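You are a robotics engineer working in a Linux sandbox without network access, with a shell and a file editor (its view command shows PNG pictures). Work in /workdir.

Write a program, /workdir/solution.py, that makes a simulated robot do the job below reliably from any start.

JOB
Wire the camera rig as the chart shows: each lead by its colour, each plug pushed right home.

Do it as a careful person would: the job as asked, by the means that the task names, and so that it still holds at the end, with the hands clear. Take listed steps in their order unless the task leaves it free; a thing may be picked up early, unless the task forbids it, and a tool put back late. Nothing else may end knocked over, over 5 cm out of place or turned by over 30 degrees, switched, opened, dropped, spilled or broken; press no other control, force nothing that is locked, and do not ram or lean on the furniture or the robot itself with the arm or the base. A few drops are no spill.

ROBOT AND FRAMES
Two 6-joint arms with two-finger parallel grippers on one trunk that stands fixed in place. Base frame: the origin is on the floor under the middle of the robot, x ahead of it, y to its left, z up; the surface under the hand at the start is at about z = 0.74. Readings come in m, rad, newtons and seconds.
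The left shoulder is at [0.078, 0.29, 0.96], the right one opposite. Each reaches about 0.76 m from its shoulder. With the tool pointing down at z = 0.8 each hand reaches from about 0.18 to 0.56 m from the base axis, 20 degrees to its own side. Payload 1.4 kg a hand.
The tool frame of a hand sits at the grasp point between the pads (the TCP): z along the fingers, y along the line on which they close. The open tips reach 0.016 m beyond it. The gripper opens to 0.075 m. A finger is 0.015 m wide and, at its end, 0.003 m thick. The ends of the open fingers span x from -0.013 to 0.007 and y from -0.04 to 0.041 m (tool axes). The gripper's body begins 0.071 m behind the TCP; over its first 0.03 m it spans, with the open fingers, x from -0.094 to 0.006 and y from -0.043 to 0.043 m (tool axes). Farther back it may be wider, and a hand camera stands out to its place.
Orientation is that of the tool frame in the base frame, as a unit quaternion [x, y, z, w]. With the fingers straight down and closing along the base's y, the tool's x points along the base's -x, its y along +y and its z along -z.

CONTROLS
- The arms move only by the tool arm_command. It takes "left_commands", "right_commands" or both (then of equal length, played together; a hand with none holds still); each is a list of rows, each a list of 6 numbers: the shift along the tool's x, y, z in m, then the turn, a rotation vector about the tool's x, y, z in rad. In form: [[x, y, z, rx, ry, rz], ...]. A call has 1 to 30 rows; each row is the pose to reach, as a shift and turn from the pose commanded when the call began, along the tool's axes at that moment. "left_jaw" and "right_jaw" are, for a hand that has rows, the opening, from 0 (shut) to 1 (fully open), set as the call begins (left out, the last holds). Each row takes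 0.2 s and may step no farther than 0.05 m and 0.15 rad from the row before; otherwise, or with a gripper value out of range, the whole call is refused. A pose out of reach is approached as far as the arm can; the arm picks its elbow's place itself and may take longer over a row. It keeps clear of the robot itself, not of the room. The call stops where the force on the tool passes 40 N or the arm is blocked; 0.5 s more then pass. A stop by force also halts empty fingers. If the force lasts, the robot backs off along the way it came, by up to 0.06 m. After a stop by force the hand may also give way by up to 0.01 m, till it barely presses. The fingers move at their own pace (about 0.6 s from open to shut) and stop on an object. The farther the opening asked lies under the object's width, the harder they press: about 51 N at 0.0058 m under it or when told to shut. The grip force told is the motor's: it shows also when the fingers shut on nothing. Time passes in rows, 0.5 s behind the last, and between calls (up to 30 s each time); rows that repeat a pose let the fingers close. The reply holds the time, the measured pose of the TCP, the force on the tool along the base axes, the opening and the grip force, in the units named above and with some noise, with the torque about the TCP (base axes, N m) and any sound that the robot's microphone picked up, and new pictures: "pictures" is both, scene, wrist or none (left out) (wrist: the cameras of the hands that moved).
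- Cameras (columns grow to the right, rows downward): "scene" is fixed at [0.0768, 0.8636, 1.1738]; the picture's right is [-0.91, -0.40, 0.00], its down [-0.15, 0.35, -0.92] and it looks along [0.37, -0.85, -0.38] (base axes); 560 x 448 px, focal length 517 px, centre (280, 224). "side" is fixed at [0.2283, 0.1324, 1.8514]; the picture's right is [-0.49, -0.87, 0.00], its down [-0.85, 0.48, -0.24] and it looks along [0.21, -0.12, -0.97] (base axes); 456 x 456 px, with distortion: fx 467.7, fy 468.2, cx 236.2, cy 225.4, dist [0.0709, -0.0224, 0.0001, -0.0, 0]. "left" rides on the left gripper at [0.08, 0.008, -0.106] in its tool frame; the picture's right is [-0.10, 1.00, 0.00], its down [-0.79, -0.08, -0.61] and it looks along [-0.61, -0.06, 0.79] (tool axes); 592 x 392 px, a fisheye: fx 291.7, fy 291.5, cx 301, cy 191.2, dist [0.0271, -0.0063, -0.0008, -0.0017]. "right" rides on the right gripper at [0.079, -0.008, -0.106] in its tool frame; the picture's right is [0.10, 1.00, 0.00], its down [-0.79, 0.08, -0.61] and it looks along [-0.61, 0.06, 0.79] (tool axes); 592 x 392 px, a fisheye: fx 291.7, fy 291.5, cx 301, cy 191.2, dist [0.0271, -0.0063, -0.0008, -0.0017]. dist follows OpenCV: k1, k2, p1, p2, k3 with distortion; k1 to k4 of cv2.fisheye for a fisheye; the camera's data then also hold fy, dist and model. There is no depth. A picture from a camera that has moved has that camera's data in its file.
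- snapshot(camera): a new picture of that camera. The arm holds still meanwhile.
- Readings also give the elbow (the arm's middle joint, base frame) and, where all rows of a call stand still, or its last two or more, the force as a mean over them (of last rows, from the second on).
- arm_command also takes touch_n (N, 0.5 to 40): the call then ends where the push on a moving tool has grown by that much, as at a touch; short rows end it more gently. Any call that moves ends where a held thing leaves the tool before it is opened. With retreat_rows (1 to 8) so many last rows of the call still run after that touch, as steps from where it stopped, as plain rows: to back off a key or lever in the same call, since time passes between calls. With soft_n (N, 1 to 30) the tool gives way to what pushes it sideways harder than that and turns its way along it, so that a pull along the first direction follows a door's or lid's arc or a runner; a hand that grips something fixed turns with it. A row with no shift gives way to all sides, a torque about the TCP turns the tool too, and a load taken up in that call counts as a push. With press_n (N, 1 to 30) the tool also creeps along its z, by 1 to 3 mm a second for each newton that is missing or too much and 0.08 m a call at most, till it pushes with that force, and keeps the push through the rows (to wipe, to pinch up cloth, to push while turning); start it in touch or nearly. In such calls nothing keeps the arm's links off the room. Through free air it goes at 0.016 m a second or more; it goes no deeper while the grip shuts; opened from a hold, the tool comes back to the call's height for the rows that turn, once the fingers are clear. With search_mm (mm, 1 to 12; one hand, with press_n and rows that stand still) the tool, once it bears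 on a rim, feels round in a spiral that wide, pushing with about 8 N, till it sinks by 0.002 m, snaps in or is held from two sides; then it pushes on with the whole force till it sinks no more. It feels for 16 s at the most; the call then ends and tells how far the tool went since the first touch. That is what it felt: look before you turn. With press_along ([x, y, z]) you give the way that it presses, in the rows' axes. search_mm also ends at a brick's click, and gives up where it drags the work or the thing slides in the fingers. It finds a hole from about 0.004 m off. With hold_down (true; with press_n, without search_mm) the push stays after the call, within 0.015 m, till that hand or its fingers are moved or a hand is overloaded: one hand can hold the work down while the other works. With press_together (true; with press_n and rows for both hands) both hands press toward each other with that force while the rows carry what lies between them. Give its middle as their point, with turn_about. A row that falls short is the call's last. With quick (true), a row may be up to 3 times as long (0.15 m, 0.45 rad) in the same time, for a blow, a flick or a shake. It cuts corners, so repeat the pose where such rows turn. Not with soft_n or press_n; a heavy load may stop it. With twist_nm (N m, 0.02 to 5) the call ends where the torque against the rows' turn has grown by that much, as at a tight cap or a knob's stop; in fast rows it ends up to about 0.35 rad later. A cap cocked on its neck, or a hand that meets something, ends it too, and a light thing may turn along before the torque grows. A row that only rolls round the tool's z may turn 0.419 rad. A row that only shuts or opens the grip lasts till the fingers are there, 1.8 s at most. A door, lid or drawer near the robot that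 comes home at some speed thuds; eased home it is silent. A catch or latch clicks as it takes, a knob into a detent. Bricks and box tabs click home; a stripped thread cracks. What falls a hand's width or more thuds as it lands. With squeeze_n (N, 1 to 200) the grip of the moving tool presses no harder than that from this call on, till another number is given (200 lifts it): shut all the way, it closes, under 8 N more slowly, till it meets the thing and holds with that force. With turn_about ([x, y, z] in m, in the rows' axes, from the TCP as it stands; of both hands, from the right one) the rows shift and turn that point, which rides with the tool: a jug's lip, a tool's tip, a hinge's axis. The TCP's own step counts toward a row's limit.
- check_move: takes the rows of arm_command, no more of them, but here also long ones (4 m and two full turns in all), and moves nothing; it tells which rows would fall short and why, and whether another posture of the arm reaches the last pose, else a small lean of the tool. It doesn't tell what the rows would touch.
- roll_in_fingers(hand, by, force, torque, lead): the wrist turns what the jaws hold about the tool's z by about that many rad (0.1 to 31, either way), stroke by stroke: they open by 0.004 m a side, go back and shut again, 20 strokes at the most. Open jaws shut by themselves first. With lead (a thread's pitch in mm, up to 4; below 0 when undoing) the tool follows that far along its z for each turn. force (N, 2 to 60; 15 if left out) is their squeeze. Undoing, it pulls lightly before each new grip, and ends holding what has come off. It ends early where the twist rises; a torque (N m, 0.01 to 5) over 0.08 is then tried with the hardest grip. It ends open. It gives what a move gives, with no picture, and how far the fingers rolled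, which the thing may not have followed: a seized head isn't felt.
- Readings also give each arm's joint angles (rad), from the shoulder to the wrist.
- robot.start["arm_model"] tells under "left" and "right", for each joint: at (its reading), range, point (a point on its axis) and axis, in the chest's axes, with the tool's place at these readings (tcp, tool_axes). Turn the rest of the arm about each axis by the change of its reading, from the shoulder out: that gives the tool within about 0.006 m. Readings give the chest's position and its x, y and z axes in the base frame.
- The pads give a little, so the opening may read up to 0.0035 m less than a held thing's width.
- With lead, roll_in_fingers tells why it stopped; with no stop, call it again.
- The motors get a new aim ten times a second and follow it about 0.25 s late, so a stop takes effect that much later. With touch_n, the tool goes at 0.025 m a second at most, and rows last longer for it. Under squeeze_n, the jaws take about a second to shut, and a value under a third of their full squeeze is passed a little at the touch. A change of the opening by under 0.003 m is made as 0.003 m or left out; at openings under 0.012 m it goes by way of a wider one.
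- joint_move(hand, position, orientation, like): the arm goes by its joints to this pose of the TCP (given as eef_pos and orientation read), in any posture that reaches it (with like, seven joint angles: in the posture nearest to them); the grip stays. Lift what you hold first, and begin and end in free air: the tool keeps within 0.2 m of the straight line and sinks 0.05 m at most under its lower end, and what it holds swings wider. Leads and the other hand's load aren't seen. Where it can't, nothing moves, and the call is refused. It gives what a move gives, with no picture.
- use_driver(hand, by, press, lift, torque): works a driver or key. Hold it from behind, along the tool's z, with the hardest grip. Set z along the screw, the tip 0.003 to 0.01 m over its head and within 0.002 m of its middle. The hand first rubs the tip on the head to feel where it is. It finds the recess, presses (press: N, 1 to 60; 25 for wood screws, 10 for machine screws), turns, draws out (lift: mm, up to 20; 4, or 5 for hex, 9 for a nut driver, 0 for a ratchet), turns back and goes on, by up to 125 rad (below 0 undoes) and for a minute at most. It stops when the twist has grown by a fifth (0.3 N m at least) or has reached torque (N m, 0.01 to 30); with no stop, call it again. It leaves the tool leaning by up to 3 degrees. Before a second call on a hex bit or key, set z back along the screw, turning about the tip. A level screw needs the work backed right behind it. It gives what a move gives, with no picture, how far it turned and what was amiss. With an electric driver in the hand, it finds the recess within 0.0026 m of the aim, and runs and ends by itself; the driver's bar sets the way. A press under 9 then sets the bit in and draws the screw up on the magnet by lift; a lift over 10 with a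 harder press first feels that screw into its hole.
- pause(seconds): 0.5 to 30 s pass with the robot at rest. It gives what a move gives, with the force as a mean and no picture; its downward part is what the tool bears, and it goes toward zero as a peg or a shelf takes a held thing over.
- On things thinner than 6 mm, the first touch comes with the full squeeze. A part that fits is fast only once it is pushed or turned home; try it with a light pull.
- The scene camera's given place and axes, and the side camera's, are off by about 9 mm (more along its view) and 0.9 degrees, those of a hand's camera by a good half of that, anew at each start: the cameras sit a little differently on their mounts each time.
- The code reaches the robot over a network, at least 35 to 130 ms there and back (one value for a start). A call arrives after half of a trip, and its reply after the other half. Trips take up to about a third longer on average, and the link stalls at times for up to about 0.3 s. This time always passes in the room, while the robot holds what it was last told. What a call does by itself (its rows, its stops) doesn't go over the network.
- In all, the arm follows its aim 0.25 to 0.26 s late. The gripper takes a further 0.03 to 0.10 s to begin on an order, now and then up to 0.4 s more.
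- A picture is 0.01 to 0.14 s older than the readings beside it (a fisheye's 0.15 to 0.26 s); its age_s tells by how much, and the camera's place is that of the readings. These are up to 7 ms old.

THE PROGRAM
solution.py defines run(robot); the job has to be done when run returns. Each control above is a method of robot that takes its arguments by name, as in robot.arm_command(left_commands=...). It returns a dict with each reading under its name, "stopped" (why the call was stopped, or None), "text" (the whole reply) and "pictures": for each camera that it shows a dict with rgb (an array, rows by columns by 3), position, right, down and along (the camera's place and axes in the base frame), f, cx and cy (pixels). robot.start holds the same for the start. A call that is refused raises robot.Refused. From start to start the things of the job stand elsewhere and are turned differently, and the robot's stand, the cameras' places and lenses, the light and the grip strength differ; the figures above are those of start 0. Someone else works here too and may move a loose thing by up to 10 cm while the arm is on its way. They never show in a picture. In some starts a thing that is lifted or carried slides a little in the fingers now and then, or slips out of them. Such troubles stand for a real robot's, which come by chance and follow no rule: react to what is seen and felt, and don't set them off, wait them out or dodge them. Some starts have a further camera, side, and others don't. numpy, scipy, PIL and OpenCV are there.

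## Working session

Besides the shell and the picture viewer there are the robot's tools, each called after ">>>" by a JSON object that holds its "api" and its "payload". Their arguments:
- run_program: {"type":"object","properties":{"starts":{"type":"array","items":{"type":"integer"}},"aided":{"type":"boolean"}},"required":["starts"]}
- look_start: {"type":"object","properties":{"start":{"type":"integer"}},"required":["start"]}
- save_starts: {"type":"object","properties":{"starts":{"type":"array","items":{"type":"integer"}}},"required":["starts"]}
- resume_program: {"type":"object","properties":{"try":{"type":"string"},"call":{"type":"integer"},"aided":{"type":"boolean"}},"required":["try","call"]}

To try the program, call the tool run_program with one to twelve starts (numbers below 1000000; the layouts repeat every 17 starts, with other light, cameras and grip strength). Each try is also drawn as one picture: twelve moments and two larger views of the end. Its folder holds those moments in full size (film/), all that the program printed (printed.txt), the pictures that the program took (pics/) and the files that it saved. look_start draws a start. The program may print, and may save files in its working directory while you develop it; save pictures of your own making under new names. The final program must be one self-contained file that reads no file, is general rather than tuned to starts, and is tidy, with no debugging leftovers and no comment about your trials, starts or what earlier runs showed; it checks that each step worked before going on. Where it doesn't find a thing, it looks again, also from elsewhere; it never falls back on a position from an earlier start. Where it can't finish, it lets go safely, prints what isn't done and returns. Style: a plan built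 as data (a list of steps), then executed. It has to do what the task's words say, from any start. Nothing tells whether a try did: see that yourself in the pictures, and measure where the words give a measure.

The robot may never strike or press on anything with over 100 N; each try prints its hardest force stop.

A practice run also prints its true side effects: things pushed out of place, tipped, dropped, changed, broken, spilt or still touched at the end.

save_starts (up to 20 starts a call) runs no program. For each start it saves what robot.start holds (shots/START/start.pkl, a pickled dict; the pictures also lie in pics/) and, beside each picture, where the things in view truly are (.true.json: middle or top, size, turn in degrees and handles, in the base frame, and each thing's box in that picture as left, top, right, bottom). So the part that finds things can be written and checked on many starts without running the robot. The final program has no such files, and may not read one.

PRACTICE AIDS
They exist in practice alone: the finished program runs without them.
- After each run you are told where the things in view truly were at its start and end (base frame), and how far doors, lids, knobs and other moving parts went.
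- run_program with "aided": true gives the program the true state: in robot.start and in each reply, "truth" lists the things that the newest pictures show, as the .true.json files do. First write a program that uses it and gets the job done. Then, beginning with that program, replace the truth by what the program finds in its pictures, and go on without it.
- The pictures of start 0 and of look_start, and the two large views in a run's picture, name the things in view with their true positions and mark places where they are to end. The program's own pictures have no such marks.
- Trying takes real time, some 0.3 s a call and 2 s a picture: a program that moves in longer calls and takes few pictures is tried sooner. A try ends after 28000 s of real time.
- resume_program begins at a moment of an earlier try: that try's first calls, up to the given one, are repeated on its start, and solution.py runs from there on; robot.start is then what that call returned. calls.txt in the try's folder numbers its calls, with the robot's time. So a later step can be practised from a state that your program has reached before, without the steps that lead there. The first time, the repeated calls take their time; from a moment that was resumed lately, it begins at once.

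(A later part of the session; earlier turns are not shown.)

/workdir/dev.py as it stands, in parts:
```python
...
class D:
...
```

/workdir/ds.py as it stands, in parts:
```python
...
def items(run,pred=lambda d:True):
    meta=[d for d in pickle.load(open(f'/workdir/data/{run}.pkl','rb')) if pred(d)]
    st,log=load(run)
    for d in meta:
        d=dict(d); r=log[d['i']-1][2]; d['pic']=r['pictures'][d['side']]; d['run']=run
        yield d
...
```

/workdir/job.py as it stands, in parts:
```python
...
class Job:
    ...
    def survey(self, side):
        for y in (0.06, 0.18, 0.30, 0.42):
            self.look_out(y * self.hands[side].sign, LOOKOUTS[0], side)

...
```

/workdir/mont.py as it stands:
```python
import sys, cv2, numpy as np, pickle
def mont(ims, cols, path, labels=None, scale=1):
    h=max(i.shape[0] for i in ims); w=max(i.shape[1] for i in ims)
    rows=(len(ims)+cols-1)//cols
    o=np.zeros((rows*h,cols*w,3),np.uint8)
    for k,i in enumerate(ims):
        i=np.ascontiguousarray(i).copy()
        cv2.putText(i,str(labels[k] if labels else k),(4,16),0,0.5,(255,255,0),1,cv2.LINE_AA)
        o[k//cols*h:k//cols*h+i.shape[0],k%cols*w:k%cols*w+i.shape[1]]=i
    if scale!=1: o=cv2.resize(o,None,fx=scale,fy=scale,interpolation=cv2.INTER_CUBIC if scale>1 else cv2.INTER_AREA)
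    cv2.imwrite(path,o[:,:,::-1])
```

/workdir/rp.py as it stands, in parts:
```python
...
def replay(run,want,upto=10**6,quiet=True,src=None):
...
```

```bash
cd /workdir && sed -n 420,765p job.py
```

```text
            if self.hands[side].reaches(goal):
                self.use(side)
                return goal
        self.loose.remove(plug)
        raise Setback("the plug is out of reach")

    def inspect(self, plug, side):
        """Looks at a plug from close by; gives it as it is found there."""
        for _ in range(3):
            view = self.look(*self.route(self.outlook(plug, side)), jaw=0.06)
            shifts = {other: np.linalg.norm(other.middle - plug.middle)
                      for other in self.note(view) if other.colour == plug.colour}
            nearest = min(shifts, key=shifts.get, default=None)
            unseen = plug in self.loose
            if unseen:
                self.loose.remove(plug)
            if nearest and shifts[nearest] < 0.025:
                return nearest
            plug = Plug(plug.colour, plug.shape, plug.pose, 0.0, Ground(view))
            if unseen and len(plug.trail) > 3:
                self.loose.append(plug)
                self.awkward.add(plug.colour)
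                return plug
            if not nearest:
                break
            plug = nearest
        raise Setback("the plug is not where it was")

    def approach(self, plug, socket):
        """Plans the work on one plug: room for its cord first, then into its socket, or else to a handier place."""
        self.checked = False
        D.say('=====', plug.colour, socket, pp(plug.pose), 'try', self.tries[socket] + 1)  #dev
        for other in self.in_way(plug, socket):
            self.clearings[socket] += 1
            other = self.inspect(other, self.sides_near(other.middle[1])[0])
            empty = [end for end in WIRING[other.colour] if end not in self.seated and end != socket]
            return self.tow(other, empty[0], {socket}) if other in self.in_way(plug, socket) else []
        self.tries[socket] += 1
        plug = self.inspect(plug, self.fitter(plug, socket) or self.sides_near(plug.middle[1])[0])
        side = self.fitter(plug, socket)
        untidy = (plug.grip.clutter > 0.3 or plug.covered > 0.1) and self.tries[socket] % 3 != 0
        if not side or untidy or plug.colour in self.awkward:
            return self.tow(plug, socket, set())
        if self.in_way(plug, socket):
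            return []
        return [("pick", plug, plug.grip, side, socket), ("carry", socket), ("insert", socket), ("release",),
                ("confirm", socket)]

    def tow(self, plug, socket, planned):
        """The steps that move a plug, which is meant for socket, to a clear place."""
        self.awkward.discard(plug.colour)
        side, grip = self.tow_grip(plug)
        self.tried_spots.append(plug.pose @ grip.spot.p)
        D.say('tow', plug.colour, side, pp(plug.pose), pp(grip.spot), round(grip.tilt / DEG), grip.flipped, round(grip.clutter, 2))  #dev
        return [("pick", plug, grip, side, socket), ("put_down", 0.015 if planned else 0.03, planned), ("release",),
                ("look_back", plug)]

    def pick(self, plug, grip, side, socket):
        """Lowers the fingers round a plug or its cord till they touch the table, and shuts them."""
        hand, shape, pose, exact = self.use(side), plug.shape, plug.pose, grip is plug.grip
        room, lead = (grip.jaw - grip.width) / 2, np.zeros(3)

        def sight(view, pose, depth):
            spread = spread_about(pose, view, (depth, 0.004, 0.01, 0.01, 0.1))
            seen, agreeing = shape.seek(view, plug.mix, pose, spread)
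            D.keep('pick', view, [(shape, seen)], view.patches, view.jump, 'plug', pp(seen), round(agreeing, 2), 'off', dd(hand.tool.minus(seen @ grip.tool)), hand.force)  #dev
            if agreeing < 0.4 and exact:
                raise Setback("the plug is not under the hand")
            pose = flat_pose(seen.p, seen.yaw) if agreeing > 0.4 and grip.on_body else pose
            miss = hand.tool.minus(pose @ grip.tool)
            return pose, (pose @ grip.spot).R.T @ miss[:3], miss[5]

        for _ in range(4):
            view = self.look(*self.route(pose @ grip.tool.shifted(z=0.022)), jaw=grip.jaw)
            pose, miss, turn = sight(view, pose, 0.004)
            if abs(miss[1]) < 0.004 and abs(miss[0]) < 0.01 and abs(turn) < 5 * DEG:
                break
        for attempt in range(4):
            goal = (pose @ grip.tool).shifted(*lead)
            view = self.look(goal.shifted(z=0.012), goal.shifted(z=-0.004), slow=1, press=np.zeros(6))
            lead = lead - 0.6 * np.clip(hand.tool.p - (pose @ grip.tool).p, -0.006, 0.006) * (1, 1, 0)
            pose, miss, turn = sight(view, pose, 0.004)
            if miss[2] > 0.009 and hand.force[2] > 5 and (attempt or abs(miss[1]) < room):
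                break
            if miss[2] < 0.003:
                pose, miss, turn = sight(view, slide(pose, view, 2, miss[2]), 0.0002)
            if miss[2] < (0.003 if exact else 0.006) and abs(miss[1]) < room and -0.005 < miss[0] < 0.003 and abs(turn) < 6 * DEG:
                break
            lead[2] -= 0.002 * (miss[2] > 0.003 and hand.force[2] < 4)
        if miss[2] > (0.003 if exact else 0.007) or abs(miss[1]) > room + 0.002 or abs(miss[0]) > 0.006:
            self.awkward.add(plug.colour)
            raise Setback("the fingers do not get down beside the plug")
        view = self.settle(hand.send([hand.aim] * 6, jaw=0.0, look=True))
        D.say('width', hand.width, hand.reply[hand.side + '_grasp_force'])  #dev
        if not -0.005 < hand.width - grip.width < (0.0005 if exact else 0.004):
            self.awkward.add(plug.colour)
            raise Setback("the grip is not on the plug alone")
        plug.held, plug.taken, plug.socket, hand.load = hand.tool.inv() @ pose, grip, socket, plug
        self.loose.remove(plug)
        if exact:
            self.measure_grip(view, slide(pose, view, 2, hand.tool.minus(pose @ grip.tool)[2]))

    def measure_grip(self, view, pose):
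        """Finds how a plug that was just taken, and still lies on the table, sits in the fingers."""
        tool, plug = self.hand.tool, self.hand.load
        expected = tool @ pinched(tool.inv() @ pose)
        pose, agreeing = plug.shape.seek(view, plug.mix, expected, spread_in_hand(expected, view, (0.2, 2, 0.5, 0.6, 0.5, 1)))
        rear, _ = plug.shape.behind(-plug.shape.length).fit(
            view, BRIGHT, pose, spread_in_hand(pose, view, (0.2, 1, 0.3, 0.3, 0.3, 0.3)), (3, 2, 1.5))
        plug.held, plug.rear = tool.inv() @ pose, pose.inv() @ rear
        D.keep('held', view, [(plug.shape, pose)], view.patches, dd(pose.minus(expected)), round(agreeing, 2), round(_, 2), 'nominal', pp(plug.grip.tool @ plug.held))  #dev
        if agreeing < 0.45:
            raise Setback("the plug is not to be made out in the fingers")

    def way_out(self):
        """Waypoints that draw the held plug out from under whatever hangs before it, and raise it for carrying."""
        hand, plug = self.hand, self.hand.load
        pose = hand.tool @ plug.held
        outline = pose @ np.vstack(plug.shape.parts)
        back = min(-0.056 - outline[:, 0].max(), 0)
        if pose.p[2] > -0.02:
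            drawn = hand.tool.shifted(back)
        else:
            overhead = any(self.clearance(outline * (1, 1, 0) + (0, 0, z)) < 0.008 for z in (-0.004, 0.004))
            draws = [(min(-by * pose.R[0, 0], back * overhead), -by * pose.R[1, 0], 0.004) for by in (0.03, 0.015, 0)]
            drawn = hand.tool.shifted(*next((draw for draw in draws if hand.reaches(hand.tool.shifted(*draw))), draws[-1]))
        raised = drawn.shifted(min(back - (drawn.p - hand.tool.p)[0], 0), 0, CARRY_Z - pose.p[2])
        return [drawn, raised] if plug.taken.on_body else [drawn]

    def tool_for(self, socket, depth, aside):
        """The tool's pose at which the held plug's nose is so deep in a socket, and so far off its middle."""
        plug = self.hand.load
        return socket_pose(socket).shifted(depth - plug.shape.nose, *aside) @ plug.held.inv()

    def nose_offset(self, socket):
        plug = self.hand.load
        return self.hand.tool @ plug.held @ np.array([plug.shape.nose, 0, 0]) - socket_pose(socket).p

    def land(self, socket, waypoints, depth, aim, press=None):
        """Brings the nose straight to a point before a socket, and learns by how much to lead it next time."""
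        plug = self.hand.load
        run_in = [self.tool_for(socket, depth - back, aim + plug.lead) for back in (0.004, 0)]
        view = self.hand.land(*waypoints, *run_in, press=press)
        if self.hand.stopped:
            raise Setback("the arm met something")
        lag = self.nose_offset(socket)[1:] - aim  #dev
        plug.lead = np.clip(plug.lead - 0.75 * (self.nose_offset(socket)[1:] - aim), -0.005, 0.005)
        self.check_grip(self.settle(view))
        D.say('land', aim * 1e3, 'lag', lag * 1e3, 'lead', plug.lead * 1e3, 'nose', self.nose_offset(socket) * 1e3, self.hand.force)  #dev
        return view

    def carry(self, socket):
        """Brings the held plug before its socket."""
        way = [self.tool_for(socket, x, (0, z)) for x, z in ((-0.045, CARRY_Z), (-0.02, 0.012), (-0.018, 0))]
        self.land(socket, self.way_out() + way, -0.008, MM * np.array(AIMS[0]))

    def check_grip(self, view):
        """Looks whether the plug has slid in the fingers, and follows it if it has."""
        hand, plug = self.hand, self.hand.load
        if hand.width < plug.shape.width - 0.005:
            raise Setback("the plug slipped out")
        expected, nose = hand.tool @ plug.held, np.array([plug.shape.nose, 0, 0])
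        if plug.colour == "white":
            # Only its rear shows against the pale devices: enough to notice a slip, but not to follow it.
            rear, spread = plug.shape.behind(-plug.shape.length), spread_in_hand(expected, view, (0.2, 2, 0.3, 0.3, 0.3, 0.3))
            pose, agreeing = rear.fit(view, BRIGHT, expected @ plug.rear, spread)
            shift = np.linalg.norm(pose.p - (expected @ plug.rear).p)
            D.keep('grip', view, [(rear, pose)], view.patches, view.jump, 'rear', round(shift * 1e3, 1), round(agreeing, 2), hand.width, D.truth(hand, plug.colour))  #dev
            if agreeing < 0.3 or shift > 0.0014:
                raise Setback("the plug has shifted in the fingers")
            return
        spread = spread_in_hand(expected, view, (0.2, 1, 0.3, 0.5, 1.5, 0.7))
        pose, agreeing = plug.shape.fit(view, plug.mix, expected, spread, (3, 2, 1.5, 1.5))
        narrow = agreeing  #dev
        if agreeing < 0.75:
            spread, pivot = spread_in_hand(expected, view, (0.3, 4, 0.3, 0.5, 8, 0.7)), Pose((-HOLD_AT, 0, 0))
            starts = [expected @ pivot @ Pose((0, 0, z * MM), rotation((0, pitch * DEG, 0))) @ pivot.inv()
                      for z in (-5, -2.5, 0, 2.5, 5) for pitch in (-12, -6, 0, 6, 12)]
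            fits = [plug.shape.fit(view, plug.mix, expected, spread, (4, 3, 2, 1.5), start) for start in starts]
            pose, agreeing = max([(pose, agreeing + 0.1)] + fits, key=lambda fit: fit[1])
        D.keep('grip', view, [(plug.shape, pose)], view.patches, view.jump, 'change', dd(pose.minus(expected)), round(narrow, 2), round(agreeing, 2), hand.width, D.truth(hand, plug.colour))  #dev
        if np.linalg.norm(pose @ nose - expected @ nose) > 0.0004:
            plug.held = hand.tool.inv() @ pose
        off = (plug.held @ plug.grip.tool).minus(Pose())
        if agreeing < 0.5 or np.linalg.norm(off[:3]) > 0.011 or np.linalg.norm(off[3:]) > 10 * DEG:
            raise Setback("the plug has shifted in the fingers")

    def push(self, socket, forces):
        """Presses the held plug along its socket with one force after another; gives how deep the nose is then."""
        hand = self.hand
        newton, rest = hand.lead_for(np.array([1.0, 0, 0]), socket_pose(socket).p), hand.q - hand.sag
        view = self.settle(hand.send([rest + force * newton for force in forces], quick=True, look=True))
        D.keep('push', view, [(hand.load.shape, hand.tool @ hand.load.held)], max(forces), view.patches, view.jump, 'nose', self.nose_offset(socket) * 1e3, pp(hand.tool @ hand.load.held)[3:], hand.force, D.truth(hand, hand.load.colour), hand.sounds, str(hand.stopped)[11:16])  #dev
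        return self.nose_offset(socket)[0]

    def drive(self, socket):
        """Pushes the entered plug, harder each time, till it is heard and seen to be home; tells whether it is."""
        hand, snapped = self.hand, False
        for forces in PUSHES:
            short = hand.load.shape.nose - self.push(socket, forces)
            snapped |= hand.heard("snap", "click")
            if snapped and short < 0.002:
                return True
            if short > hand.load.shape.nose - 0.0015:
                return False
        return short < (0.0035 if snapped else 0.0015)

    def ease(self):
        """Takes the strain off the arm."""
        hand = self.hand
        rest = hand.motors - hand.sag
        hand.send([hand.aim + (rest - hand.aim) * share for share in (0.5, 0.9, 0.9)])

    def insert(self, socket):
        """Sets the nose on the socket, feels whether it enters, and pushes it home."""
        hand, plug, aims = self.hand, self.hand.load, list(MM * np.array(AIMS))
        hand.heard("snap", "click")
        for landing in range(14):
            depth, *aside = self.nose_offset(socket)
            back = [self.tool_for(socket, -0.004, aside)] if depth > -0.003 else []
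            view = self.land(socket, back, 0.001, aims[0], hand.lead_for(np.array([2.0, 0, 0]), socket_pose(socket).p))
            plug.held = hand.tool.inv() @ slide(hand.tool @ plug.held, view, 0, -self.nose_offset(socket)[0])
            D.say('    miss', self.nose_offset(socket)[1:] * 1e3 - aims[0] * 1e3)  #dev
            if abs(self.nose_offset(socket)[1:] - aims[0]).max() > 0.001 + 0.0001 * landing:
                continue
            depth = self.push(socket, FEEL)
            if depth > 0.0007 and self.drive(socket):
                return
            self.ease()
            if depth > 0.0007 or hand.adrift:
                self.look(self.tool_for(socket, -0.03, self.nose_offset(socket)[1:]), slow=1, press=np.zeros(6))
                if self.nose_offset(socket)[0] > 0:
                    return
                hand.resync()
            aims.pop(0)
            if not aims:
                break
        raise Setback("the plug does not go in")

    def release(self):
        """Opens the fingers without strain and lifts them clear."""
        hand, plug = self.hand, self.hand.load
        self.ease()
        hand.load = None
        hand.send([hand.motors - hand.sag] * 3, jaw=plug.taken.width + 0.012)
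        hand.move(hand.tool.shifted(-0.004, 0, 0.02), hand.tool.shifted(-0.01, 0, CLEAR_Z - hand.tool.p[2]), hold=0)
        hand.resync()

    def put_down(self, least, planned):
        """Lays the held plug on a clear part of the table."""
        hand, plug = self.hand, self.hand.load
        place = self.free_place(plug, least, planned)
        D.say('put down', pp(place))  #dev
        goal = place @ plug.taken.tool
        over = goal.shifted(z=CARRY_Z - place.p[2] if plug.taken.on_body else 0.004)
        hand.move(*self.way_out(), over, goal.shifted(z=0.008), goal, slow=1, press=np.zeros(6))
        plug.pose, plug.trail = place, []
        self.loose.append(plug)

    def look_back(self, plug):
        self.inspect(plug, self.hand.side)

    def confirm(self, socket):
        """Looks whether the plug has stayed in its socket."""
        self.seated.add(socket)
        self.proud.discard(socket)
        self.searches[self.wiring[socket]] = 0
        view = self.look(tool_pose((-0.055, socket_pose(socket).p[1], 0.05), 0, 22 * DEG), jaw=0.06)
        if not self.home(self.plug_in(view, socket)):
            return [("check", [socket])]
        self.note(view)

    def check_all(self):
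        self.checks, self.checked = self.checks + 1, True
        sockets = list(SOCKETS)[::1 if self.hand and self.hand.side == "left" else -1]
        return [("check", sockets[a:b]) for a, b in ((0, 3), (3, 7), (7, 11), (11, 14))]

    def check(self, sockets):
        """Looks at some neighbouring sockets from above, and again at any whose plug does not seem home."""
        ys = {socket: socket_pose(socket).p[1] for socket in sockets}
        found = {}
        for shift in (None, -0.03, 0.04):
            doubtful = [socket for socket in sockets if not self.home(found.get(socket))]
            doubtful = [socket for socket in doubtful if shift is None or socket in self.seated or found[socket]]
            if not doubtful:
                break
            y = np.mean([ys[socket] for socket in doubtful]) + (shift or 0)
            self.use(self.sides_near(np.mean(list(ys.values())))[0])
            view = self.look(*self.route(tool_pose((-0.015, y, 0.078), 0, 20 * DEG)), jaw=0.0)
            for socket in doubtful:
                found[socket] = self.plug_in(view, socket) or found.get(socket)
        self.seated = (self.seated - set(sockets)) | {socket for socket in sockets if found[socket]}
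        self.proud = (self.proud - set(sockets)) | {socket for socket in sockets
                                                    if found[socket] and not self.home(found[socket])}
        return [step for socket in sockets if socket in self.proud and self.tries[socket] < 12
                for step in (("press_home", socket, found[socket]), ("release",), ("confirm", socket))]

    def press_home(self, socket, pose):
        """Takes hold of a plug that stands out of its socket and pushes it in."""
        D.say('===== press home', socket, pp(pose))  #dev
        hand, colour = self.use(self.sides_near(pose.p[1])[0]), self.wiring[socket]
        grip, self.checked = Grip(self.shapes[colour]), False
        self.tries[socket] += 2
        goal = flat_pose(pose.p) @ grip.tool
        self.look(*self.route(goal.shifted(z=0.02)), jaw=grip.jaw)
        view = self.look(goal, slow=1)
        hand.send([hand.aim] * 6, jaw=0.0)
        plug = Plug(colour, self.shapes[colour], pose, 1.0, Ground(view))
        plug.held, plug.taken, plug.socket, hand.load = hand.tool.inv() @ flat_pose(pose.p), grip, socket, plug
        self.push(socket, FEEL)
        self.drive(socket)

    def recover(self):
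        """Lets go of whatever is held, on the table, and lifts the hand."""
        hand = self.hand
        if hand and hand.load and hand.width > hand.load.taken.width - 0.005:
            self.ease()
            self.put_down(0.0, set())
            self.release()
        elif hand:
            hand.load = None
            hand.send([hand.motors - hand.sag] * 3, jaw=min(hand.width + 0.01, 0.075))
            hand.move(hand.tool.shifted(z=max(0, CLEAR_Z - hand.tool.p[2])), hold=0)
            hand.resync()


def run(robot):
    job = Job(robot)
    plan = [("park", "right"),
            ("calibrate", "left"), ("survey", "left"),
            ("calibrate", "right"), ("survey", "right"),
            ("wire",)]
    while plan:
        action, *arguments = plan.pop(0)
        if action == "wire" and len(robot.log) > D.cap: break  #dev
        try:
            plan[:0] = getattr(job, action)(*arguments) or []
        except (Setback, robot.Refused) as setback:
            print(f"{action}: {setback}")
            D.say('SETBACK', action, setback)  #dev
            job.recover()
            plan = [] if action == "calibrate" else plan if action == "survey" else [("wire",)]
    for side in sorted(job.hands, key=lambda side: job.hands[side] is not job.hand):
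        job.park(side)
    undone = [socket for socket in job.wiring if socket not in job.seated - job.proud]
    print("Not plugged in: " + ", ".join(undone) if undone else "All plugs are in.")
```

```bash
cd /workdir && cat sec.py raw.py summ.py && ls runs | tail -20 && ls runs/023_start16 runs/023_start16/film | head -40 && python summ.py 23
```

```text
"""python sec.py RUN.START 'pattern' [kinds]: sections of the log"""
import sys,re
from dev import rundir
on=False; kinds=sys.argv[3].split(',') if len(sys.argv)>3 else None
rng=re.fullmatch(r'(\d+)-(\d+)',sys.argv[2])
for l in open(rundir(sys.argv[1])+'/out.txt'):
    if rng: m=re.match(r'\[(\d+)\]',l); on=m and int(rng[1])<=int(m[1])<=int(rng[2])
    elif '=====' in l: on=re.search(sys.argv[2],l)
    if on and (not kinds or '=====' in l or 'SETB' in l or any(f' {k}' in l[:16] for k in kinds)):
        l=re.sub(r'\[\(\[.*\)\]','',l) if len(sys.argv)<5 else l
        print(re.sub(r' +',' ',l).replace('[ ','[').rstrip()[:200])
"""python raw.py RUN.START:call,call ... [-s scale] [-c cols] [-k crop]: raw pictures"""
import sys
from dev import *
from mont import mont
a=sys.argv[1:]; opt={'-s':'1','-c':'3','-k':'None'}
for k in opt:
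    if k in a: i=a.index(k); opt[k]=a[i+1]; del a[i:i+2]
ims=[];lab=[];crop=eval(opt['-k']); sc=float(opt['-s'])
for x in a:
    run,calls=x.split(':'); st,log=load(run)
    for c in map(int,calls.split(',')):
        while not log[c-1][2]['pictures']: c+=1
        for p in unpack(log[c-1][2])['pictures'].values():
            im=np.rot90(p['rgb'],2); im=np.clip(im*(110/max(np.median(im),30)),0,255).astype(np.uint8)
            if crop: im=im[crop[1]:crop[3],crop[0]:crop[2]]
            ims.append(cv2.resize(im,None,fx=sc,fy=sc,interpolation=cv2.INTER_CUBIC)); lab.append(f'{run} {c}')
mont(ims,int(opt['-c']),'v/a.png',lab)
"""python summ.py RUN: one line a start"""
import sys,re,glob,collections
for d in sorted(glob.glob(f'runs/{int(sys.argv[1]):03d}_*'),key=lambda d:int(d.split('start')[1])):
    L=open(d+'/out.txt').read().split('\n'); o=[]
    for l in L:
        m=re.match(r'\[(\d+)\] (===== search \w+|===== press home \S+|===== \w+|tow \w+|SETBACK .*)',l)
        if m:
            t=m[2]
            o.append(f'{m[1]}:'+t[6:8] if re.fullmatch(r'===== \w+',t) else '>'+t[4:6] if t[:3]=='tow' else '?'+t[13:15] if 'search' in t else f'PRESS({t[17:]})' if 'press' in t[:12] else '!'+t.split()[1]+'('+' '.join(t.split()[-2:])+')')
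        if 'pop' in l and '!!' in l: o.append('POP')
    print(d.split('start')[1],' '.join(o))
018_start7
018_start8
020_start2
021_start0
022_start1
022_start10
022_start11
022_start12
022_start13
022_start14
022_start15
022_start16
022_start2
022_start4
022_start5
022_start9
023_start11
023_start16
023_start5
023_start9
runs/023_start16:
calls.txt
film
film.png
log.pkl
out.txt
pics
printed.txt
solution.py

runs/023_start16/film:
00_0s.png
01_37s.png
02_78s.png
03_117s.png
04_169s.png
05_238s.png
06_300s.png
07_420s.png
08_584s.png
09_724s.png
10_847s.png
11_972s.png
5 20:or 32:or 45:bl 57:bl 69:pu >ye 78:pu 93:pu 105:ye >gr 115:ye >gr 124:ye >gr 133:ye 134:ye ?ye 148:ye >gr 158:ye >gr 167:ye >gr 176:ye 177:ye >ye 187:ye 200:gr >re 210:gr >gr 219:gr 231:gr >gr ?re 244:gr >re ?gr 254:gr 268:re 280:re 294:wh 310:wh
9 19:or 31:or 43:bl 55:bl 67:pu 68:pu 80:pu 92:ye >gr 102:ye 117:ye 129:gr 141:gr 154:re 166:re >re 175:re >re 185:re !pick(the plug) 190:re >re !look_back(it was) ?re 205:re >re !look_back(it was) ?re 239:wh >wh 249:re 262:wh 277:wh
11 20:or >bl 29:or >or 38:or 50:or 67:bl >pu 76:bl 88:bl 100:pu >ye 109:pu 121:pu 133:ye >gr 143:ye 157:ye 170:gr >re 179:gr 197:gr 209:re 221:re 234:wh 254:wh >wh 264:wh !insert(the fingers) 277:wh ?re ?re ?re ?re
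16 20:or 32:or 44:bl 56:bl 68:pu >ye 77:pu 89:pu 101:ye >gr 111:ye 127:ye >gr ?gr 138:ye >ye 147:ye ?gr 161:gr >re 170:gr !pick(the hand) 175:gr !pick(the hand) 181:gr 182:gr 184:gr !pick(the hand) 189:gr 190:gr !approach(it was) ?wh 195:gr !pick(the hand) 200:gr !pick(the hand) 204:gr !pick(the hand) 209:gr !pick(the hand) 213:gr !pick(the hand) 218:gr 219:gr !approach(it was) 223:gr !pick(plug alone) 230:gr >gr !pick(plug alone) 237:gr 239:gr >gr !pick(plug alone) 245:re 247:re >gr !pick(plug alone) 254:re >gr !pick(plug alone) 261:re 262:re 274:re !approach(it was) 277:re >gr 286:re >gr 296:re 298:re 313:wh 325:wh 340:gr >gr 350:gr POP ?re 380:re !approach(the plug) 383:re !approach(the plug) 386:re !approach(the plug) 389:re !approach(the plug) 392:re !approach(the plug) 395:re !approach(the plug) 398:gr !approach(the plug) 401:gr !approach(the plug) 404:gr 405:gr 418:re !approach(the plug) 421:re !approach(the plug) 424:re !approach(the plug) 427:re !approach(the plug) 430:re !approach(the plug)
```

```bash
cd /workdir && cat dev.py build.py && sed -n 1,60p rp.py
```

```text
"""Development helpers: recorder, replay, debug views."""
import pickle, glob, os, sys, time, json
import numpy as np, cv2
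from scipy.spatial.transform import Rotation
np.set_printoptions(suppress=True,linewidth=250,precision=1,floatmode='fixed')
def pp(P): return np.r_[P.p*1000,np.degrees(Rotation.from_matrix(P.R).as_rotvec())]
def dd(d): return np.r_[d[:3]*1000,np.degrees(d[3:])]
def notes(r): return [l for l in r['text'].split('\n') if not l.startswith(('left_','right_','chest','t:','left joints','right joints'))]
def pack(r):
    r=dict(r); r['pictures']={k:{**p,'rgb':cv2.imencode('.png',p['rgb'],[cv2.IMWRITE_PNG_COMPRESSION,1])[1]} for k,p in r.get('pictures',{}).items()}
    return r
def unpack(r):
    r=dict(r); r['pictures']={k:{**p,'rgb':cv2.imdecode(p['rgb'],1)} for k,p in r['pictures'].items()}
    return r
def rundir(n):
    a,_,b=str(n).partition('.')
    return glob.glob(f'/workdir/runs/{int(a):03d}_'+(f'start{b}' if b else '*'))[0]
def load(n):
    f=open(rundir(n)+'/log.pkl','rb'); first=pickle.load(f)
    if isinstance(first,tuple): return first
    log=[]
    try:
        while True: log.append(pickle.load(f))
    except (EOFError,pickle.UnpicklingError): return first,log
class Rec:
    """Records calls; replays the first n calls of an earlier run before it goes live."""
    def __init__(s,robot,run=None,n=0):
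        s.r=robot; s.log=[]; s.old=[]; s.t=0
        s.Refused=robot.Refused if robot else RuntimeError
        if run is None: s.start=robot.start
        else:
            st,log=load(run); s.start=unpack(st); s.old=log[:n]
        s.f=open('log.pkl','wb') if robot else None
        s.put(pack(s.start))
    def put(s,x):
        if s.f: pickle.dump(x,s.f); s.f.flush()
    def __getattr__(s,n):
        def g(**k):
            i=len(s.log)
            if i<len(s.old):
                m,k0,r=s.old[i]; assert m==n,(i,m,n); s.put(s.old[i]); s.old[i]=None; r=unpack(r)
            else:
                if s.r is None: raise EOFError
                r=getattr(s.r,n)(**k); s.put((n,k,pack(r)))
            s.log.append(n)
            s.t=r.get('t',s.t); s.last=r
            if r.get('stopped') or r.get('heard') or 'short' in r['text']: D.say('  !!',n,[l[:90] for l in notes(r) if 'so far' not in l])
            return r
        return g
    def save(s): pass
class D:
    robot=None; views=[]; store=False; out=None; cap=480
    @classmethod
    def say(c,*a): print(f'[{len(c.robot.log)}]',*a,file=c.out or sys.stdout,flush=True)
    @classmethod
    def keep(c,tag,view,plugs,*a):
        c.say(tag,*a)
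        if c.store and c.store(len(c.robot.log),tag): c.views.append((len(c.robot.log),tag,view,list(plugs)))
    @classmethod
    def truth(c,hand,colour):
        return [(t['centre'],t.get('yaw'),t.get('tilt')) for t in hand.reply.get('truth',[]) if t['name']==colour+' plug' and t['centre'][2]>.76]
def show(view,plugs=(),scale=2,crop=None,front=None,mask=False,rot=True):
    im=np.clip(view.rgb*1.25,0,255).astype(np.uint8)
    if mask: im[view.open==0]//=2
    im=cv2.resize(im,None,fx=scale,fy=scale,interpolation=cv2.INTER_CUBIC)
    def dots(uv,c,r=0):
        for u in (uv+.5)*scale-.5:
            if np.isfinite(u).all() and abs(u).max()<1e4: cv2.circle(im,(round(u[0]),round(u[1])),r,c,-1)
    for shape,pose in plugs:
        if (view.camera.inv()@pose.p)[2]>.02: dots(view.project(shape.outline(view,pose)[-2]),(0,255,255))
    if front is not None: dots(view.project(front.points),(255,0,0),1)
    if crop is not None:
        x0,y0,x1,y1=[int(c*scale) for c in crop]; im=im[max(y0,0):y1,max(x0,0):x1]
    return np.ascontiguousarray(np.rot90(im,2)) if rot else im
def harness(run,robot,old=None,n=0):
    D.robot=Rec(robot,old,n)
    if robot is not None: D.out=open('out.txt','w')
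    import io,contextlib
    buf=io.StringIO()
    try:
        with contextlib.redirect_stdout(buf if robot is not None else sys.stdout): run(D.robot)
    finally:
        if robot is not None:
            L=buf.getvalue().strip().split('\n'); print(len(D.robot.log),'calls',len(L)-1,'setbacks;',L[-1])
"""python build.py [dev [RUN N] | final] -> solution.py"""
import sys
def source(dev):
    job=open('/workdir/job.py').read().split('\n')[1:]
    lines=open('/workdir/lib.py').read().rstrip('\n').split('\n')+['']+job
    if dev: return '\n'.join(lines)
    return '\n'.join(l for l in lines if not l.endswith('#dev'))
if __name__=='__main__':
    if sys.argv[1]=='final': out=source(False)
    else:
        old=f",'{sys.argv[2]}',{int(sys.argv[3])}" if len(sys.argv)>2 else ''
        out=source(True)+f"\nimport sys; sys.path.insert(0,'/workdir')\nfrom dev import D,pp,dd,harness\n_run=run\ndef run(robot): harness(_run,robot{old})\n"
    open('/workdir/solution.py','w').write(out)
"""python rp.py RUN "[calls]" [crop] [scale] [cols]: replays a run with its own code and draws views"""
import sys, io, contextlib
from dev import *
from mont import mont
def replay(run,want,upto=10**6,quiet=True,src=None):
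    g={'__name__':'x'}; exec(compile(src or open(rundir(run)+'/solution.py').read(),'sol','exec'),g)
    D.store=want; D.views=[]
    try:
        with contextlib.redirect_stdout(io.StringIO() if quiet else sys.stdout): harness(g['_run'],None,run,upto)
    except EOFError as e:
        tb=e.__traceback__
        while tb:
            if 'job' in tb.tb_frame.f_locals: g['JOB']=tb.tb_frame.f_locals['job']
            tb=tb.tb_next
    return g
if __name__=='__main__':
    idx=eval(sys.argv[2]); crop=eval(sys.argv[3]) if len(sys.argv)>3 else None
    sc=float(sys.argv[4]) if len(sys.argv)>4 else (2.5 if crop else 1)
    g=replay(sys.argv[1],lambda i,t:i in idx,max(idx)); F=g['Front']()
    V=list({i:(i,t,v,p) for i,t,v,p in D.views}.values())
    mont([show(v,p,sc,crop,front=F) for i,t,v,p in V],int(sys.argv[5]) if len(sys.argv)>5 else 3,'v/a.png',[f'{i} {t}' for i,t,v,p in V])
```

```bash
cd /workdir && python raw.py 23.16:145,160,162,170,172,176,185,196,225 -c 3 && python sec.py 23.16 125-176 note,pick,tow,put | cut -c1-190
```

```text
[127] note 25 [-0.3 0.8 0.8 0.0 -0.1 -0.0] ye(-11,11,-21 s0.83 c0.00 v0.00 t12) gr(-82,117,58 s0.85 c0.00 v0.00 t9)
[127] ===== yellow CAMERA A/SYNC [-10.7 10.9 -35.4 0.0 0.0 -20.6] try 1
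[129] note 18 [-0.9 -1.0 -0.0 0.1 -0.1 -0.0] ye(-11,10,-22 s0.79 c0.13 v0.00 t11) gr(-124,135,61 s0.85 c0.00 v0.00 t4) gr(-82,118,57 s0.82 c0.00 v0.00 t7)
[129] tow green left [-81.7 118.4 -36.0 0.0 0.0 57.3] [-24.0 0.0 0.0 0.0 0.0 0.0] 24 False 0.0
[130] pick 14 [0.8 0.8 -1.2 0.2 -0.0 0.1] plug [-80.2 120.0 -38.0 -0.2 -0.6 57.4] 1.0 off [-1.5 -1.1 22.0 -0.0 0.7 0.2] [0.4 -0.2 0.6]
[131] pick 7 [-0.3 -0.6 -0.4 0.0 0.0 -0.1] plug [-80.5 119.6 -37.5 -0.1 -0.6 57.5] 0.93 off [0.2 -1.1 1.2 -0.2 0.4 -0.2] [-1.0 -0.3 3.9]
[131] pick 7 [-0.3 -0.6 -0.4 0.0 0.0 -0.1] plug [-81.3 118.2 -36.6 -0.5 -0.1 57.1] 0.82 off [1.2 0.1 -0.0 0.4 0.2 0.3] [-1.0 -0.3 3.9]
[132] put down [-65.0 116.9 -35.8 0.0 0.0 0.0]
[137] note 27 [0.0 0.7 0.2 -0.2 -0.1 -0.1] ye(-16,25,20 s0.82 c0.18 v0.00 t14) gr(-65,138,49 s0.84 c0.00 v0.00 t14) re(-30,218,-1 s0.85 c0.10 v0.00 t12) re(-28,268,-1 s0.89 c0.00 v0.00 t14) 
[137] ===== search green
[138] note 25 [0.1 -0.8 0.3 0.1 -0.3 0.2] gr(-134,161,60 s0.80 c0.00 v0.00 t14) re(-30,218,-1 s0.82 c0.03 v0.00 t14) re(-28,268,-1 s0.88 c0.06 v0.00 t14) wh(-75,340,21 s0.83 c0.00 v0.00 t14)
[138] ===== yellow CAMERA A/SYNC [-16.1 25.1 -35.3 0.0 0.0 19.8] try 1
[139] note 26 [-1.1 1.0 -1.9 0.3 0.2 -0.0] ye(-16,25,21 s0.91 c0.03 v0.00 t10) gr(-133,159,60 s0.83 c0.00 v0.00 t1) gr(-65,138,50 s0.87 c0.00 v0.00 t12) re(-30,218,0 s0.87 c0.00 v0.00 t14)
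[139] tow yellow left [-16.2 25.4 -35.3 0.0 0.0 20.5] [-29.0 0.0 0.0 0.0 0.0 0.0] 35 False 0.01
[140] pick 22 [0.4 1.3 -1.3 0.3 0.1 -0.3] plug [-16.8 25.4 -34.9 0.1 -0.2 20.7] 0.96 off [1.5 -2.8 22.1 -0.1 0.1 -0.7] [0.1 -0.0 0.6]
[141] pick 18 [-0.3 -0.1 -0.0 -0.0 -0.0 -0.2] plug [-17.8 25.1 -34.4 0.1 -0.4 20.6] 0.89 off [1.0 -1.4 -0.4 -0.4 0.4 -0.1] [-1.2 -0.1 4.7]
[141] pick 18 [-0.3 -0.1 -0.0 -0.0 -0.0 -0.2] plug [-16.0 25.7 -35.1 0.1 -0.8 20.8] 0.92 off [-0.8 -1.8 0.4 -0.5 0.7 -0.3] [-1.2 -0.1 4.7]
[142] put down [-65.0 39.7 -35.3 0.0 0.0 0.0]
[147] note 24 [0.0 -0.1 0.6 0.0 -0.1 0.4] ye(-58,54,28 s0.84 c0.01 v0.00 t13) re(-30,218,-0 s0.89 c0.00 v0.00 t14) re(-28,268,0 s0.86 c0.05 v0.00 t11)
[147] ===== yellow CAMERA A/SYNC [-57.6 53.9 -35.4 0.0 0.0 28.1] try 2
[148] note 14 [-0.1 -0.2 0.9 -0.1 -0.1 0.1] ye(-58,54,29 s0.87 c0.00 v0.00 t7) re(-30,218,0 s0.85 c0.00 v0.00 t14) re(-28,268,1 s0.80 c0.00 v0.00 t14)
[149] pick 23 [-0.3 0.2 -0.8 0.1 0.0 -0.3] plug [-57.1 54.1 -36.1 0.1 -0.4 28.6] 1.0 off [-2.0 0.7 20.8 0.1 0.8 -0.5] [-0.9 0.9 0.3]
[150] pick 12 [0.6 0.3 -0.5 0.0 -0.0 0.1] plug [-57.4 54.0 -35.9 0.2 -0.5 28.8] 0.97 off [1.1 -0.1 0.0 -0.5 0.3 -0.2] [-0.4 -0.1 3.6]
[150] pick 12 [0.6 0.3 -0.5 0.0 -0.0 0.1] plug [-57.0 54.2 -36.1 0.2 -0.6 28.9] 0.97 off [0.8 -0.2 0.3 -0.5 0.4 -0.3] [-0.4 -0.1 3.6]
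[159] note 24 [-0.5 -0.9 1.0 -0.1 -0.1 -0.1] re(-30,218,-1 s0.91 c0.00 v0.00 t4) re(-28,268,-0 s0.88 c0.00 v0.00 t5)
[159] ===== search green
[160] note 25 [0.5 -0.9 0.7 -0.1 -0.4 0.3] gr(-148,166,71 s0.51 c0.00 v0.00 t14) re(-30,218,-1 s0.84 c0.08 v0.00 t14) re(-28,268,-1 s0.80 c0.04 v0.02 t14) wh(-75,340,21 s0.88 c0.00 v0.00 t14
[161] note 19 [0.3 -1.0 0.5 -0.4 -0.2 0.2] gr(-149,165,72 s0.55 c0.00 v0.00 t14) gr(-86,137,50 s0.71 c0.00 v0.00 t14) re(-28,268,-1 s0.88 c0.11 v0.00 t14) wh(-75,340,21 s0.88 c0.00 v0.00 t14
[161] ===== green CAMERA B/DATA [-86.4 137.4 -35.8 0.0 0.0 50.2] try 1
[162] note 22 [-0.4 -0.4 -0.3 -0.1 0.1 -0.0] gr(-87,137,49 s0.73 c0.00 v0.00 t14) re(-28,268,-1 s0.91 c0.04 v0.00 t7) re(-30,217,-2 s0.86 c0.07 v0.00 t8) wh(-75,340,21 s0.92 c0.00 v0.00 t0)
[162] tow red left [-29.7 217.5 -36.0 0.0 0.0 -2.0] [-29.0 0.0 0.0 0.0 0.0 0.0] 24 False 0.02
[163] pick 21 [0.1 -0.1 -0.7 -0.1 0.1 -0.1] plug [-29.1 217.7 -36.3 -0.2 -0.4 -1.9] 0.88 off [0.9 1.6 23.5 -0.0 0.4 -0.4] [0.2 -0.0 0.9]
[164] pick 18 [0.1 -0.2 -0.1 -0.0 -0.1 -0.0] plug [-28.7 217.7 -36.5 -0.3 -0.9 -1.9] 0.79 off [0.0 1.4 0.3 0.1 1.0 -0.0] [-0.7 0.1 3.9]
[164] pick 18 [0.1 -0.2 -0.1 -0.0 -0.1 -0.0] plug [-28.3 217.7 -36.7 -0.3 -1.0 -1.9] 0.8 off [-0.3 1.4 0.6 0.1 1.2 -0.1] [-0.7 0.1 3.9]
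[165] put down [-70.0 242.1 -35.8 0.0 0.0 0.0]
[170] note 24 [-0.1 -0.1 0.3 -0.1 -0.0 0.1] gr(-153,167,77 s0.47 c0.00 v0.00 t14) gr(-86,136,48 s0.76 c0.00 v0.00 t14) re(-34,268,3 s0.86 c0.43 v0.00 t13) re(-58,244,16 s0.79 c0.00 v0.00 t10
[170] ===== green CAMERA B/DATA [-85.5 136.2 -35.9 0.0 0.0 47.7] try 1
[171] note 18 [-0.1 0.6 -0.7 0.6 -0.1 -0.0] gr(-87,141,52 s0.51 c0.00 v0.00 t7)
[172] pick 12 [-0.2 0.8 -1.0 0.3 0.1 -0.1] plug [-88.1 139.2 -32.9 -0.1 -0.1 49.1] 0.47 off [1.2 -0.7 18.2 -0.2 0.2 2.9] [0.2 -0.3 0.4]
[173] pick 6 [-0.1 -0.0 -0.3 0.1 0.0 -0.1] plug [-93.1 134.7 -29.8 -0.1 -0.2 48.8] 0.45 off [5.4 3.7 -6.4 -0.1 0.1 0.5] [-0.4 0.0 0.6]
[173] pick 6 [-0.1 -0.0 -0.3 0.1 0.0 -0.1] plug [-83.3 144.2 -35.9 -0.0 -0.2 50.9] 0.38 off [-5.2 -5.2 -0.3 -0.1 0.1 -1.6] [-0.4 0.0 0.6]
[173] SETBACK pick the plug is not under the hand
[175] ===== green CAMERA B/DATA [-86.7 140.7 -35.8 0.0 0.0 52.1] try 2
[176] note 19 [0.5 -0.1 0.5 -0.0 -0.1 0.2] gr(-87,141,53 s0.49 c0.00 v0.00 t6)
```

View /workdir/v/a.png

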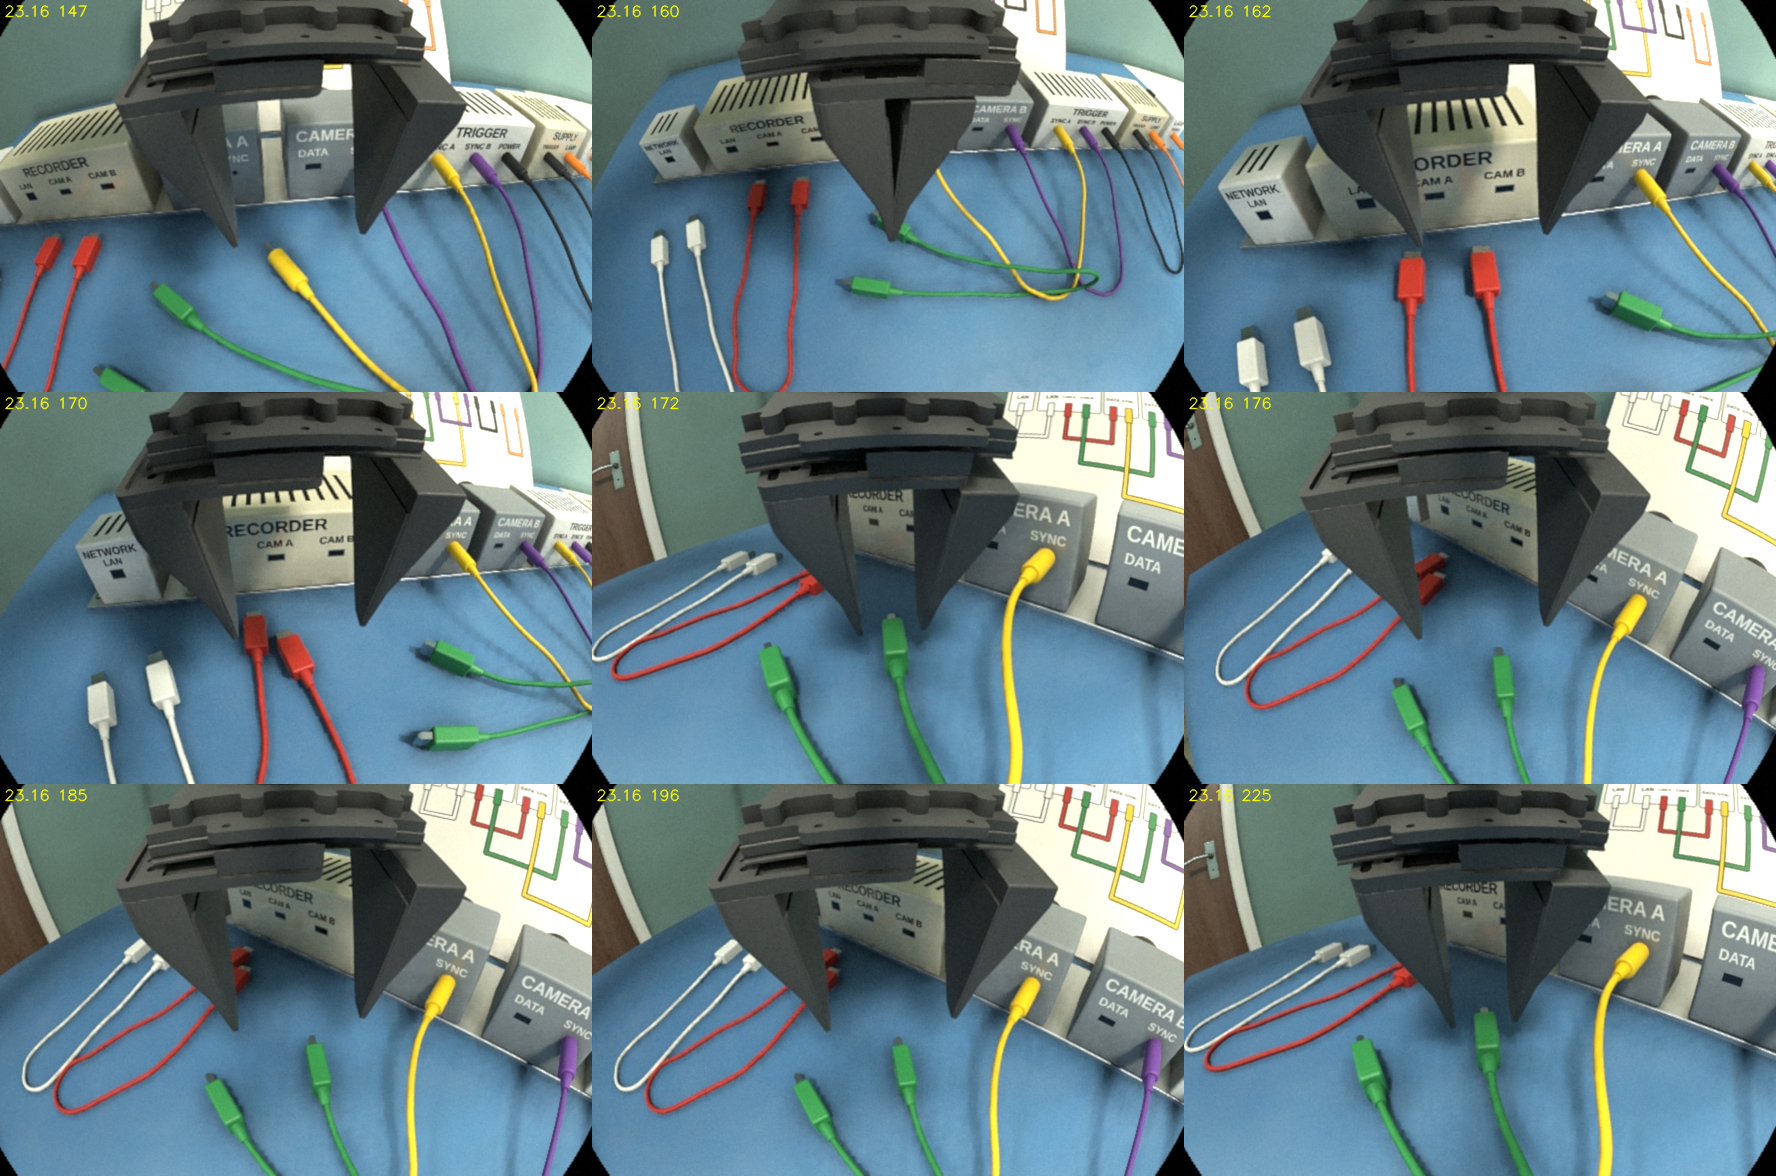

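```bash
cd /workdir && ls runs | tr '\n' ' '; cat t19.py; cat mont.py
```

```text
002_start0 003_start0 004_start0 005_start0 006_start0 006_start1 007_start0 007_start1 008_start0 009_start0 010_start0 011_start0 012_start0 013_start0 014_start0 015_start0 016_start0 017_start0 018_start0 018_start1 018_start2 018_start3 018_start4 018_start5 018_start6 018_start7 018_start8 020_start2 021_start0 022_start1 022_start10 022_start11 022_start12 022_start13 022_start14 022_start15 022_start16 022_start2 022_start4 022_start5 022_start9 023_start11 023_start16 023_start5 023_start9 import re,glob,numpy as np,pickle,os
out={}
for s in range(17):
    c=[f for f in sorted(glob.glob(f'runs/*_start{s}/out.txt')+glob.glob(f'runs/018_start{s}/printed.txt')+glob.glob(f'runs/017_start{s}/printed.txt')) if 'note' in open(f).read()]
    c=[f for f in c if not re.search('02[01]',f)]
    if not c: continue
    P=[]
    for l in open(c[-1]):
        if '=====' in l and 'search' not in l: break
        for m in re.finditer(r'(\w\w)\((-?\d+),(-?\d+),(-?\d+) s',l):
            col,x,y,a=m[1],*map(int,m.groups()[1:]); P=[p for p in P if np.hypot(p[1]-x,p[2]-y)>12]+[(col,x,y,a)]
    P.sort(key=lambda p:p[2]); out[s]=P
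    print(s,' '.join(f'{c}({x},{y},{a})' for c,x,y,a in P))
pickle.dump(out,open('data/layouts.pkl','wb'))
import sys, cv2, numpy as np, pickle
def mont(ims, cols, path, labels=None, scale=1):
    h=max(i.shape[0] for i in ims); w=max(i.shape[1] for i in ims)
    rows=(len(ims)+cols-1)//cols
    o=np.zeros((rows*h,cols*w,3),np.uint8)
    for k,i in enumerate(ims):
        i=np.ascontiguousarray(i).copy()
        cv2.putText(i,str(labels[k] if labels else k),(4,16),0,0.5,(255,255,0),1,cv2.LINE_AA)
        o[k//cols*h:k//cols*h+i.shape[0],k%cols*w:k%cols*w+i.shape[1]]=i
    if scale!=1: o=cv2.resize(o,None,fx=scale,fy=scale,interpolation=cv2.INTER_CUBIC if scale>1 else cv2.INTER_AREA)
    cv2.imwrite(path,o[:,:,::-1])
```

```bash
cd /workdir && cat > t20.py <<'EOF'
"""survey views of all layouts -> data/survey.pkl"""
import sys
from rp import *
RUNS={0:'21.0',1:'22.1',2:'22.2',3:'18.3',4:'22.4',5:'23.5',6:'18.6',7:'18.7',8:'18.8',9:'23.9',10:'22.10',11:'23.11',12:'22.12',13:'22.13',14:'22.14',15:'22.15',16:'23.16'}
out={}
for s,r in RUNS.items():
    try:
        g=replay(r,lambda i,t:t=='note',21)
    except Exception as e:
        print(s,repr(e))
    V=[v for i,t,v,p in D.views if abs(v.camera.p[2]-0.2)<0.03]
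    out[s]=[dict(rgb=v.rgb.astype(np.float16),free=v.free,cam=(v.camera.p,v.camera.R),lens=(v.lens.f,v.lens.centre,v.lens.k)) for v in V]
    print(s,len(V),[round(v.camera.p[1],2) for v in V])
pickle.dump(out,open('data/survey.pkl','wb'))
EOF
python t20.py
```

```text
0 KeyError('_run')
0 0 []
1 8 [np.float64(-0.07), np.float64(-0.19), np.float64(-0.3), np.float64(-0.43), np.float64(0.07), np.float64(0.18), np.float64(0.31), np.float64(0.43)]
2 8 [np.float64(-0.07), np.float64(-0.18), np.float64(-0.3), np.float64(-0.42), np.float64(0.07), np.float64(0.18), np.float64(0.3), np.float64(0.42)]
3 8 [np.float64(-0.07), np.float64(-0.19), np.float64(-0.31), np.float64(-0.43), np.float64(0.07), np.float64(0.19), np.float64(0.31), np.float64(0.43)]
4 8 [np.float64(-0.07), np.float64(-0.19), np.float64(-0.31), np.float64(-0.43), np.float64(0.06), np.float64(0.18), np.float64(0.3), np.float64(0.42)]
5 8 [np.float64(0.06), np.float64(0.18), np.float64(0.3), np.float64(0.43), np.float64(-0.07), np.float64(-0.19), np.float64(-0.31), np.float64(-0.43)]
6 8 [np.float64(-0.06), np.float64(-0.18), np.float64(-0.3), np.float64(-0.42), np.float64(0.07), np.float64(0.19), np.float64(0.3), np.float64(0.42)]
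7 8 [np.float64(-0.06), np.float64(-0.19), np.float64(-0.3), np.float64(-0.42), np.float64(0.07), np.float64(0.19), np.float64(0.31), np.float64(0.43)]
8 8 [np.float64(-0.06), np.float64(-0.18), np.float64(-0.3), np.float64(-0.42), np.float64(0.07), np.float64(0.19), np.float64(0.31), np.float64(0.43)]
9 7 [np.float64(0.18), np.float64(0.3), np.float64(0.42), np.float64(-0.06), np.float64(-0.18), np.float64(-0.3), np.float64(-0.42)]
10 8 [np.float64(-0.07), np.float64(-0.19), np.float64(-0.31), np.float64(-0.43), np.float64(0.07), np.float64(0.19), np.float64(0.31), np.float64(0.43)]
11 8 [np.float64(0.07), np.float64(0.18), np.float64(0.31), np.float64(0.42), np.float64(-0.07), np.float64(-0.19), np.float64(-0.31), np.float64(-0.43)]
12 8 [np.float64(-0.06), np.float64(-0.18), np.float64(-0.3), np.float64(-0.42), np.float64(0.07), np.float64(0.18), np.float64(0.31), np.float64(0.43)]
13 8 [np.float64(-0.07), np.float64(-0.19), np.float64(-0.31), np.float64(-0.43), np.float64(0.07), np.float64(0.19), np.float64(0.31), np.float64(0.43)]
14 8 [np.float64(-0.07), np.float64(-0.19), np.float64(-0.31), np.float64(-0.43), np.float64(0.07), np.float64(0.19), np.float64(0.3), np.float64(0.43)]
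15 8 [np.float64(-0.07), np.float64(-0.19), np.float64(-0.31), np.float64(-0.43), np.float64(0.07), np.float64(0.19), np.float64(0.31), np.float64(0.43)]
16 8 [np.float64(0.07), np.float64(0.19), np.float64(0.31), np.float64(0.43), np.float64(-0.06), np.float64(-0.18), np.float64(-0.31), np.float64(-0.42)]
```

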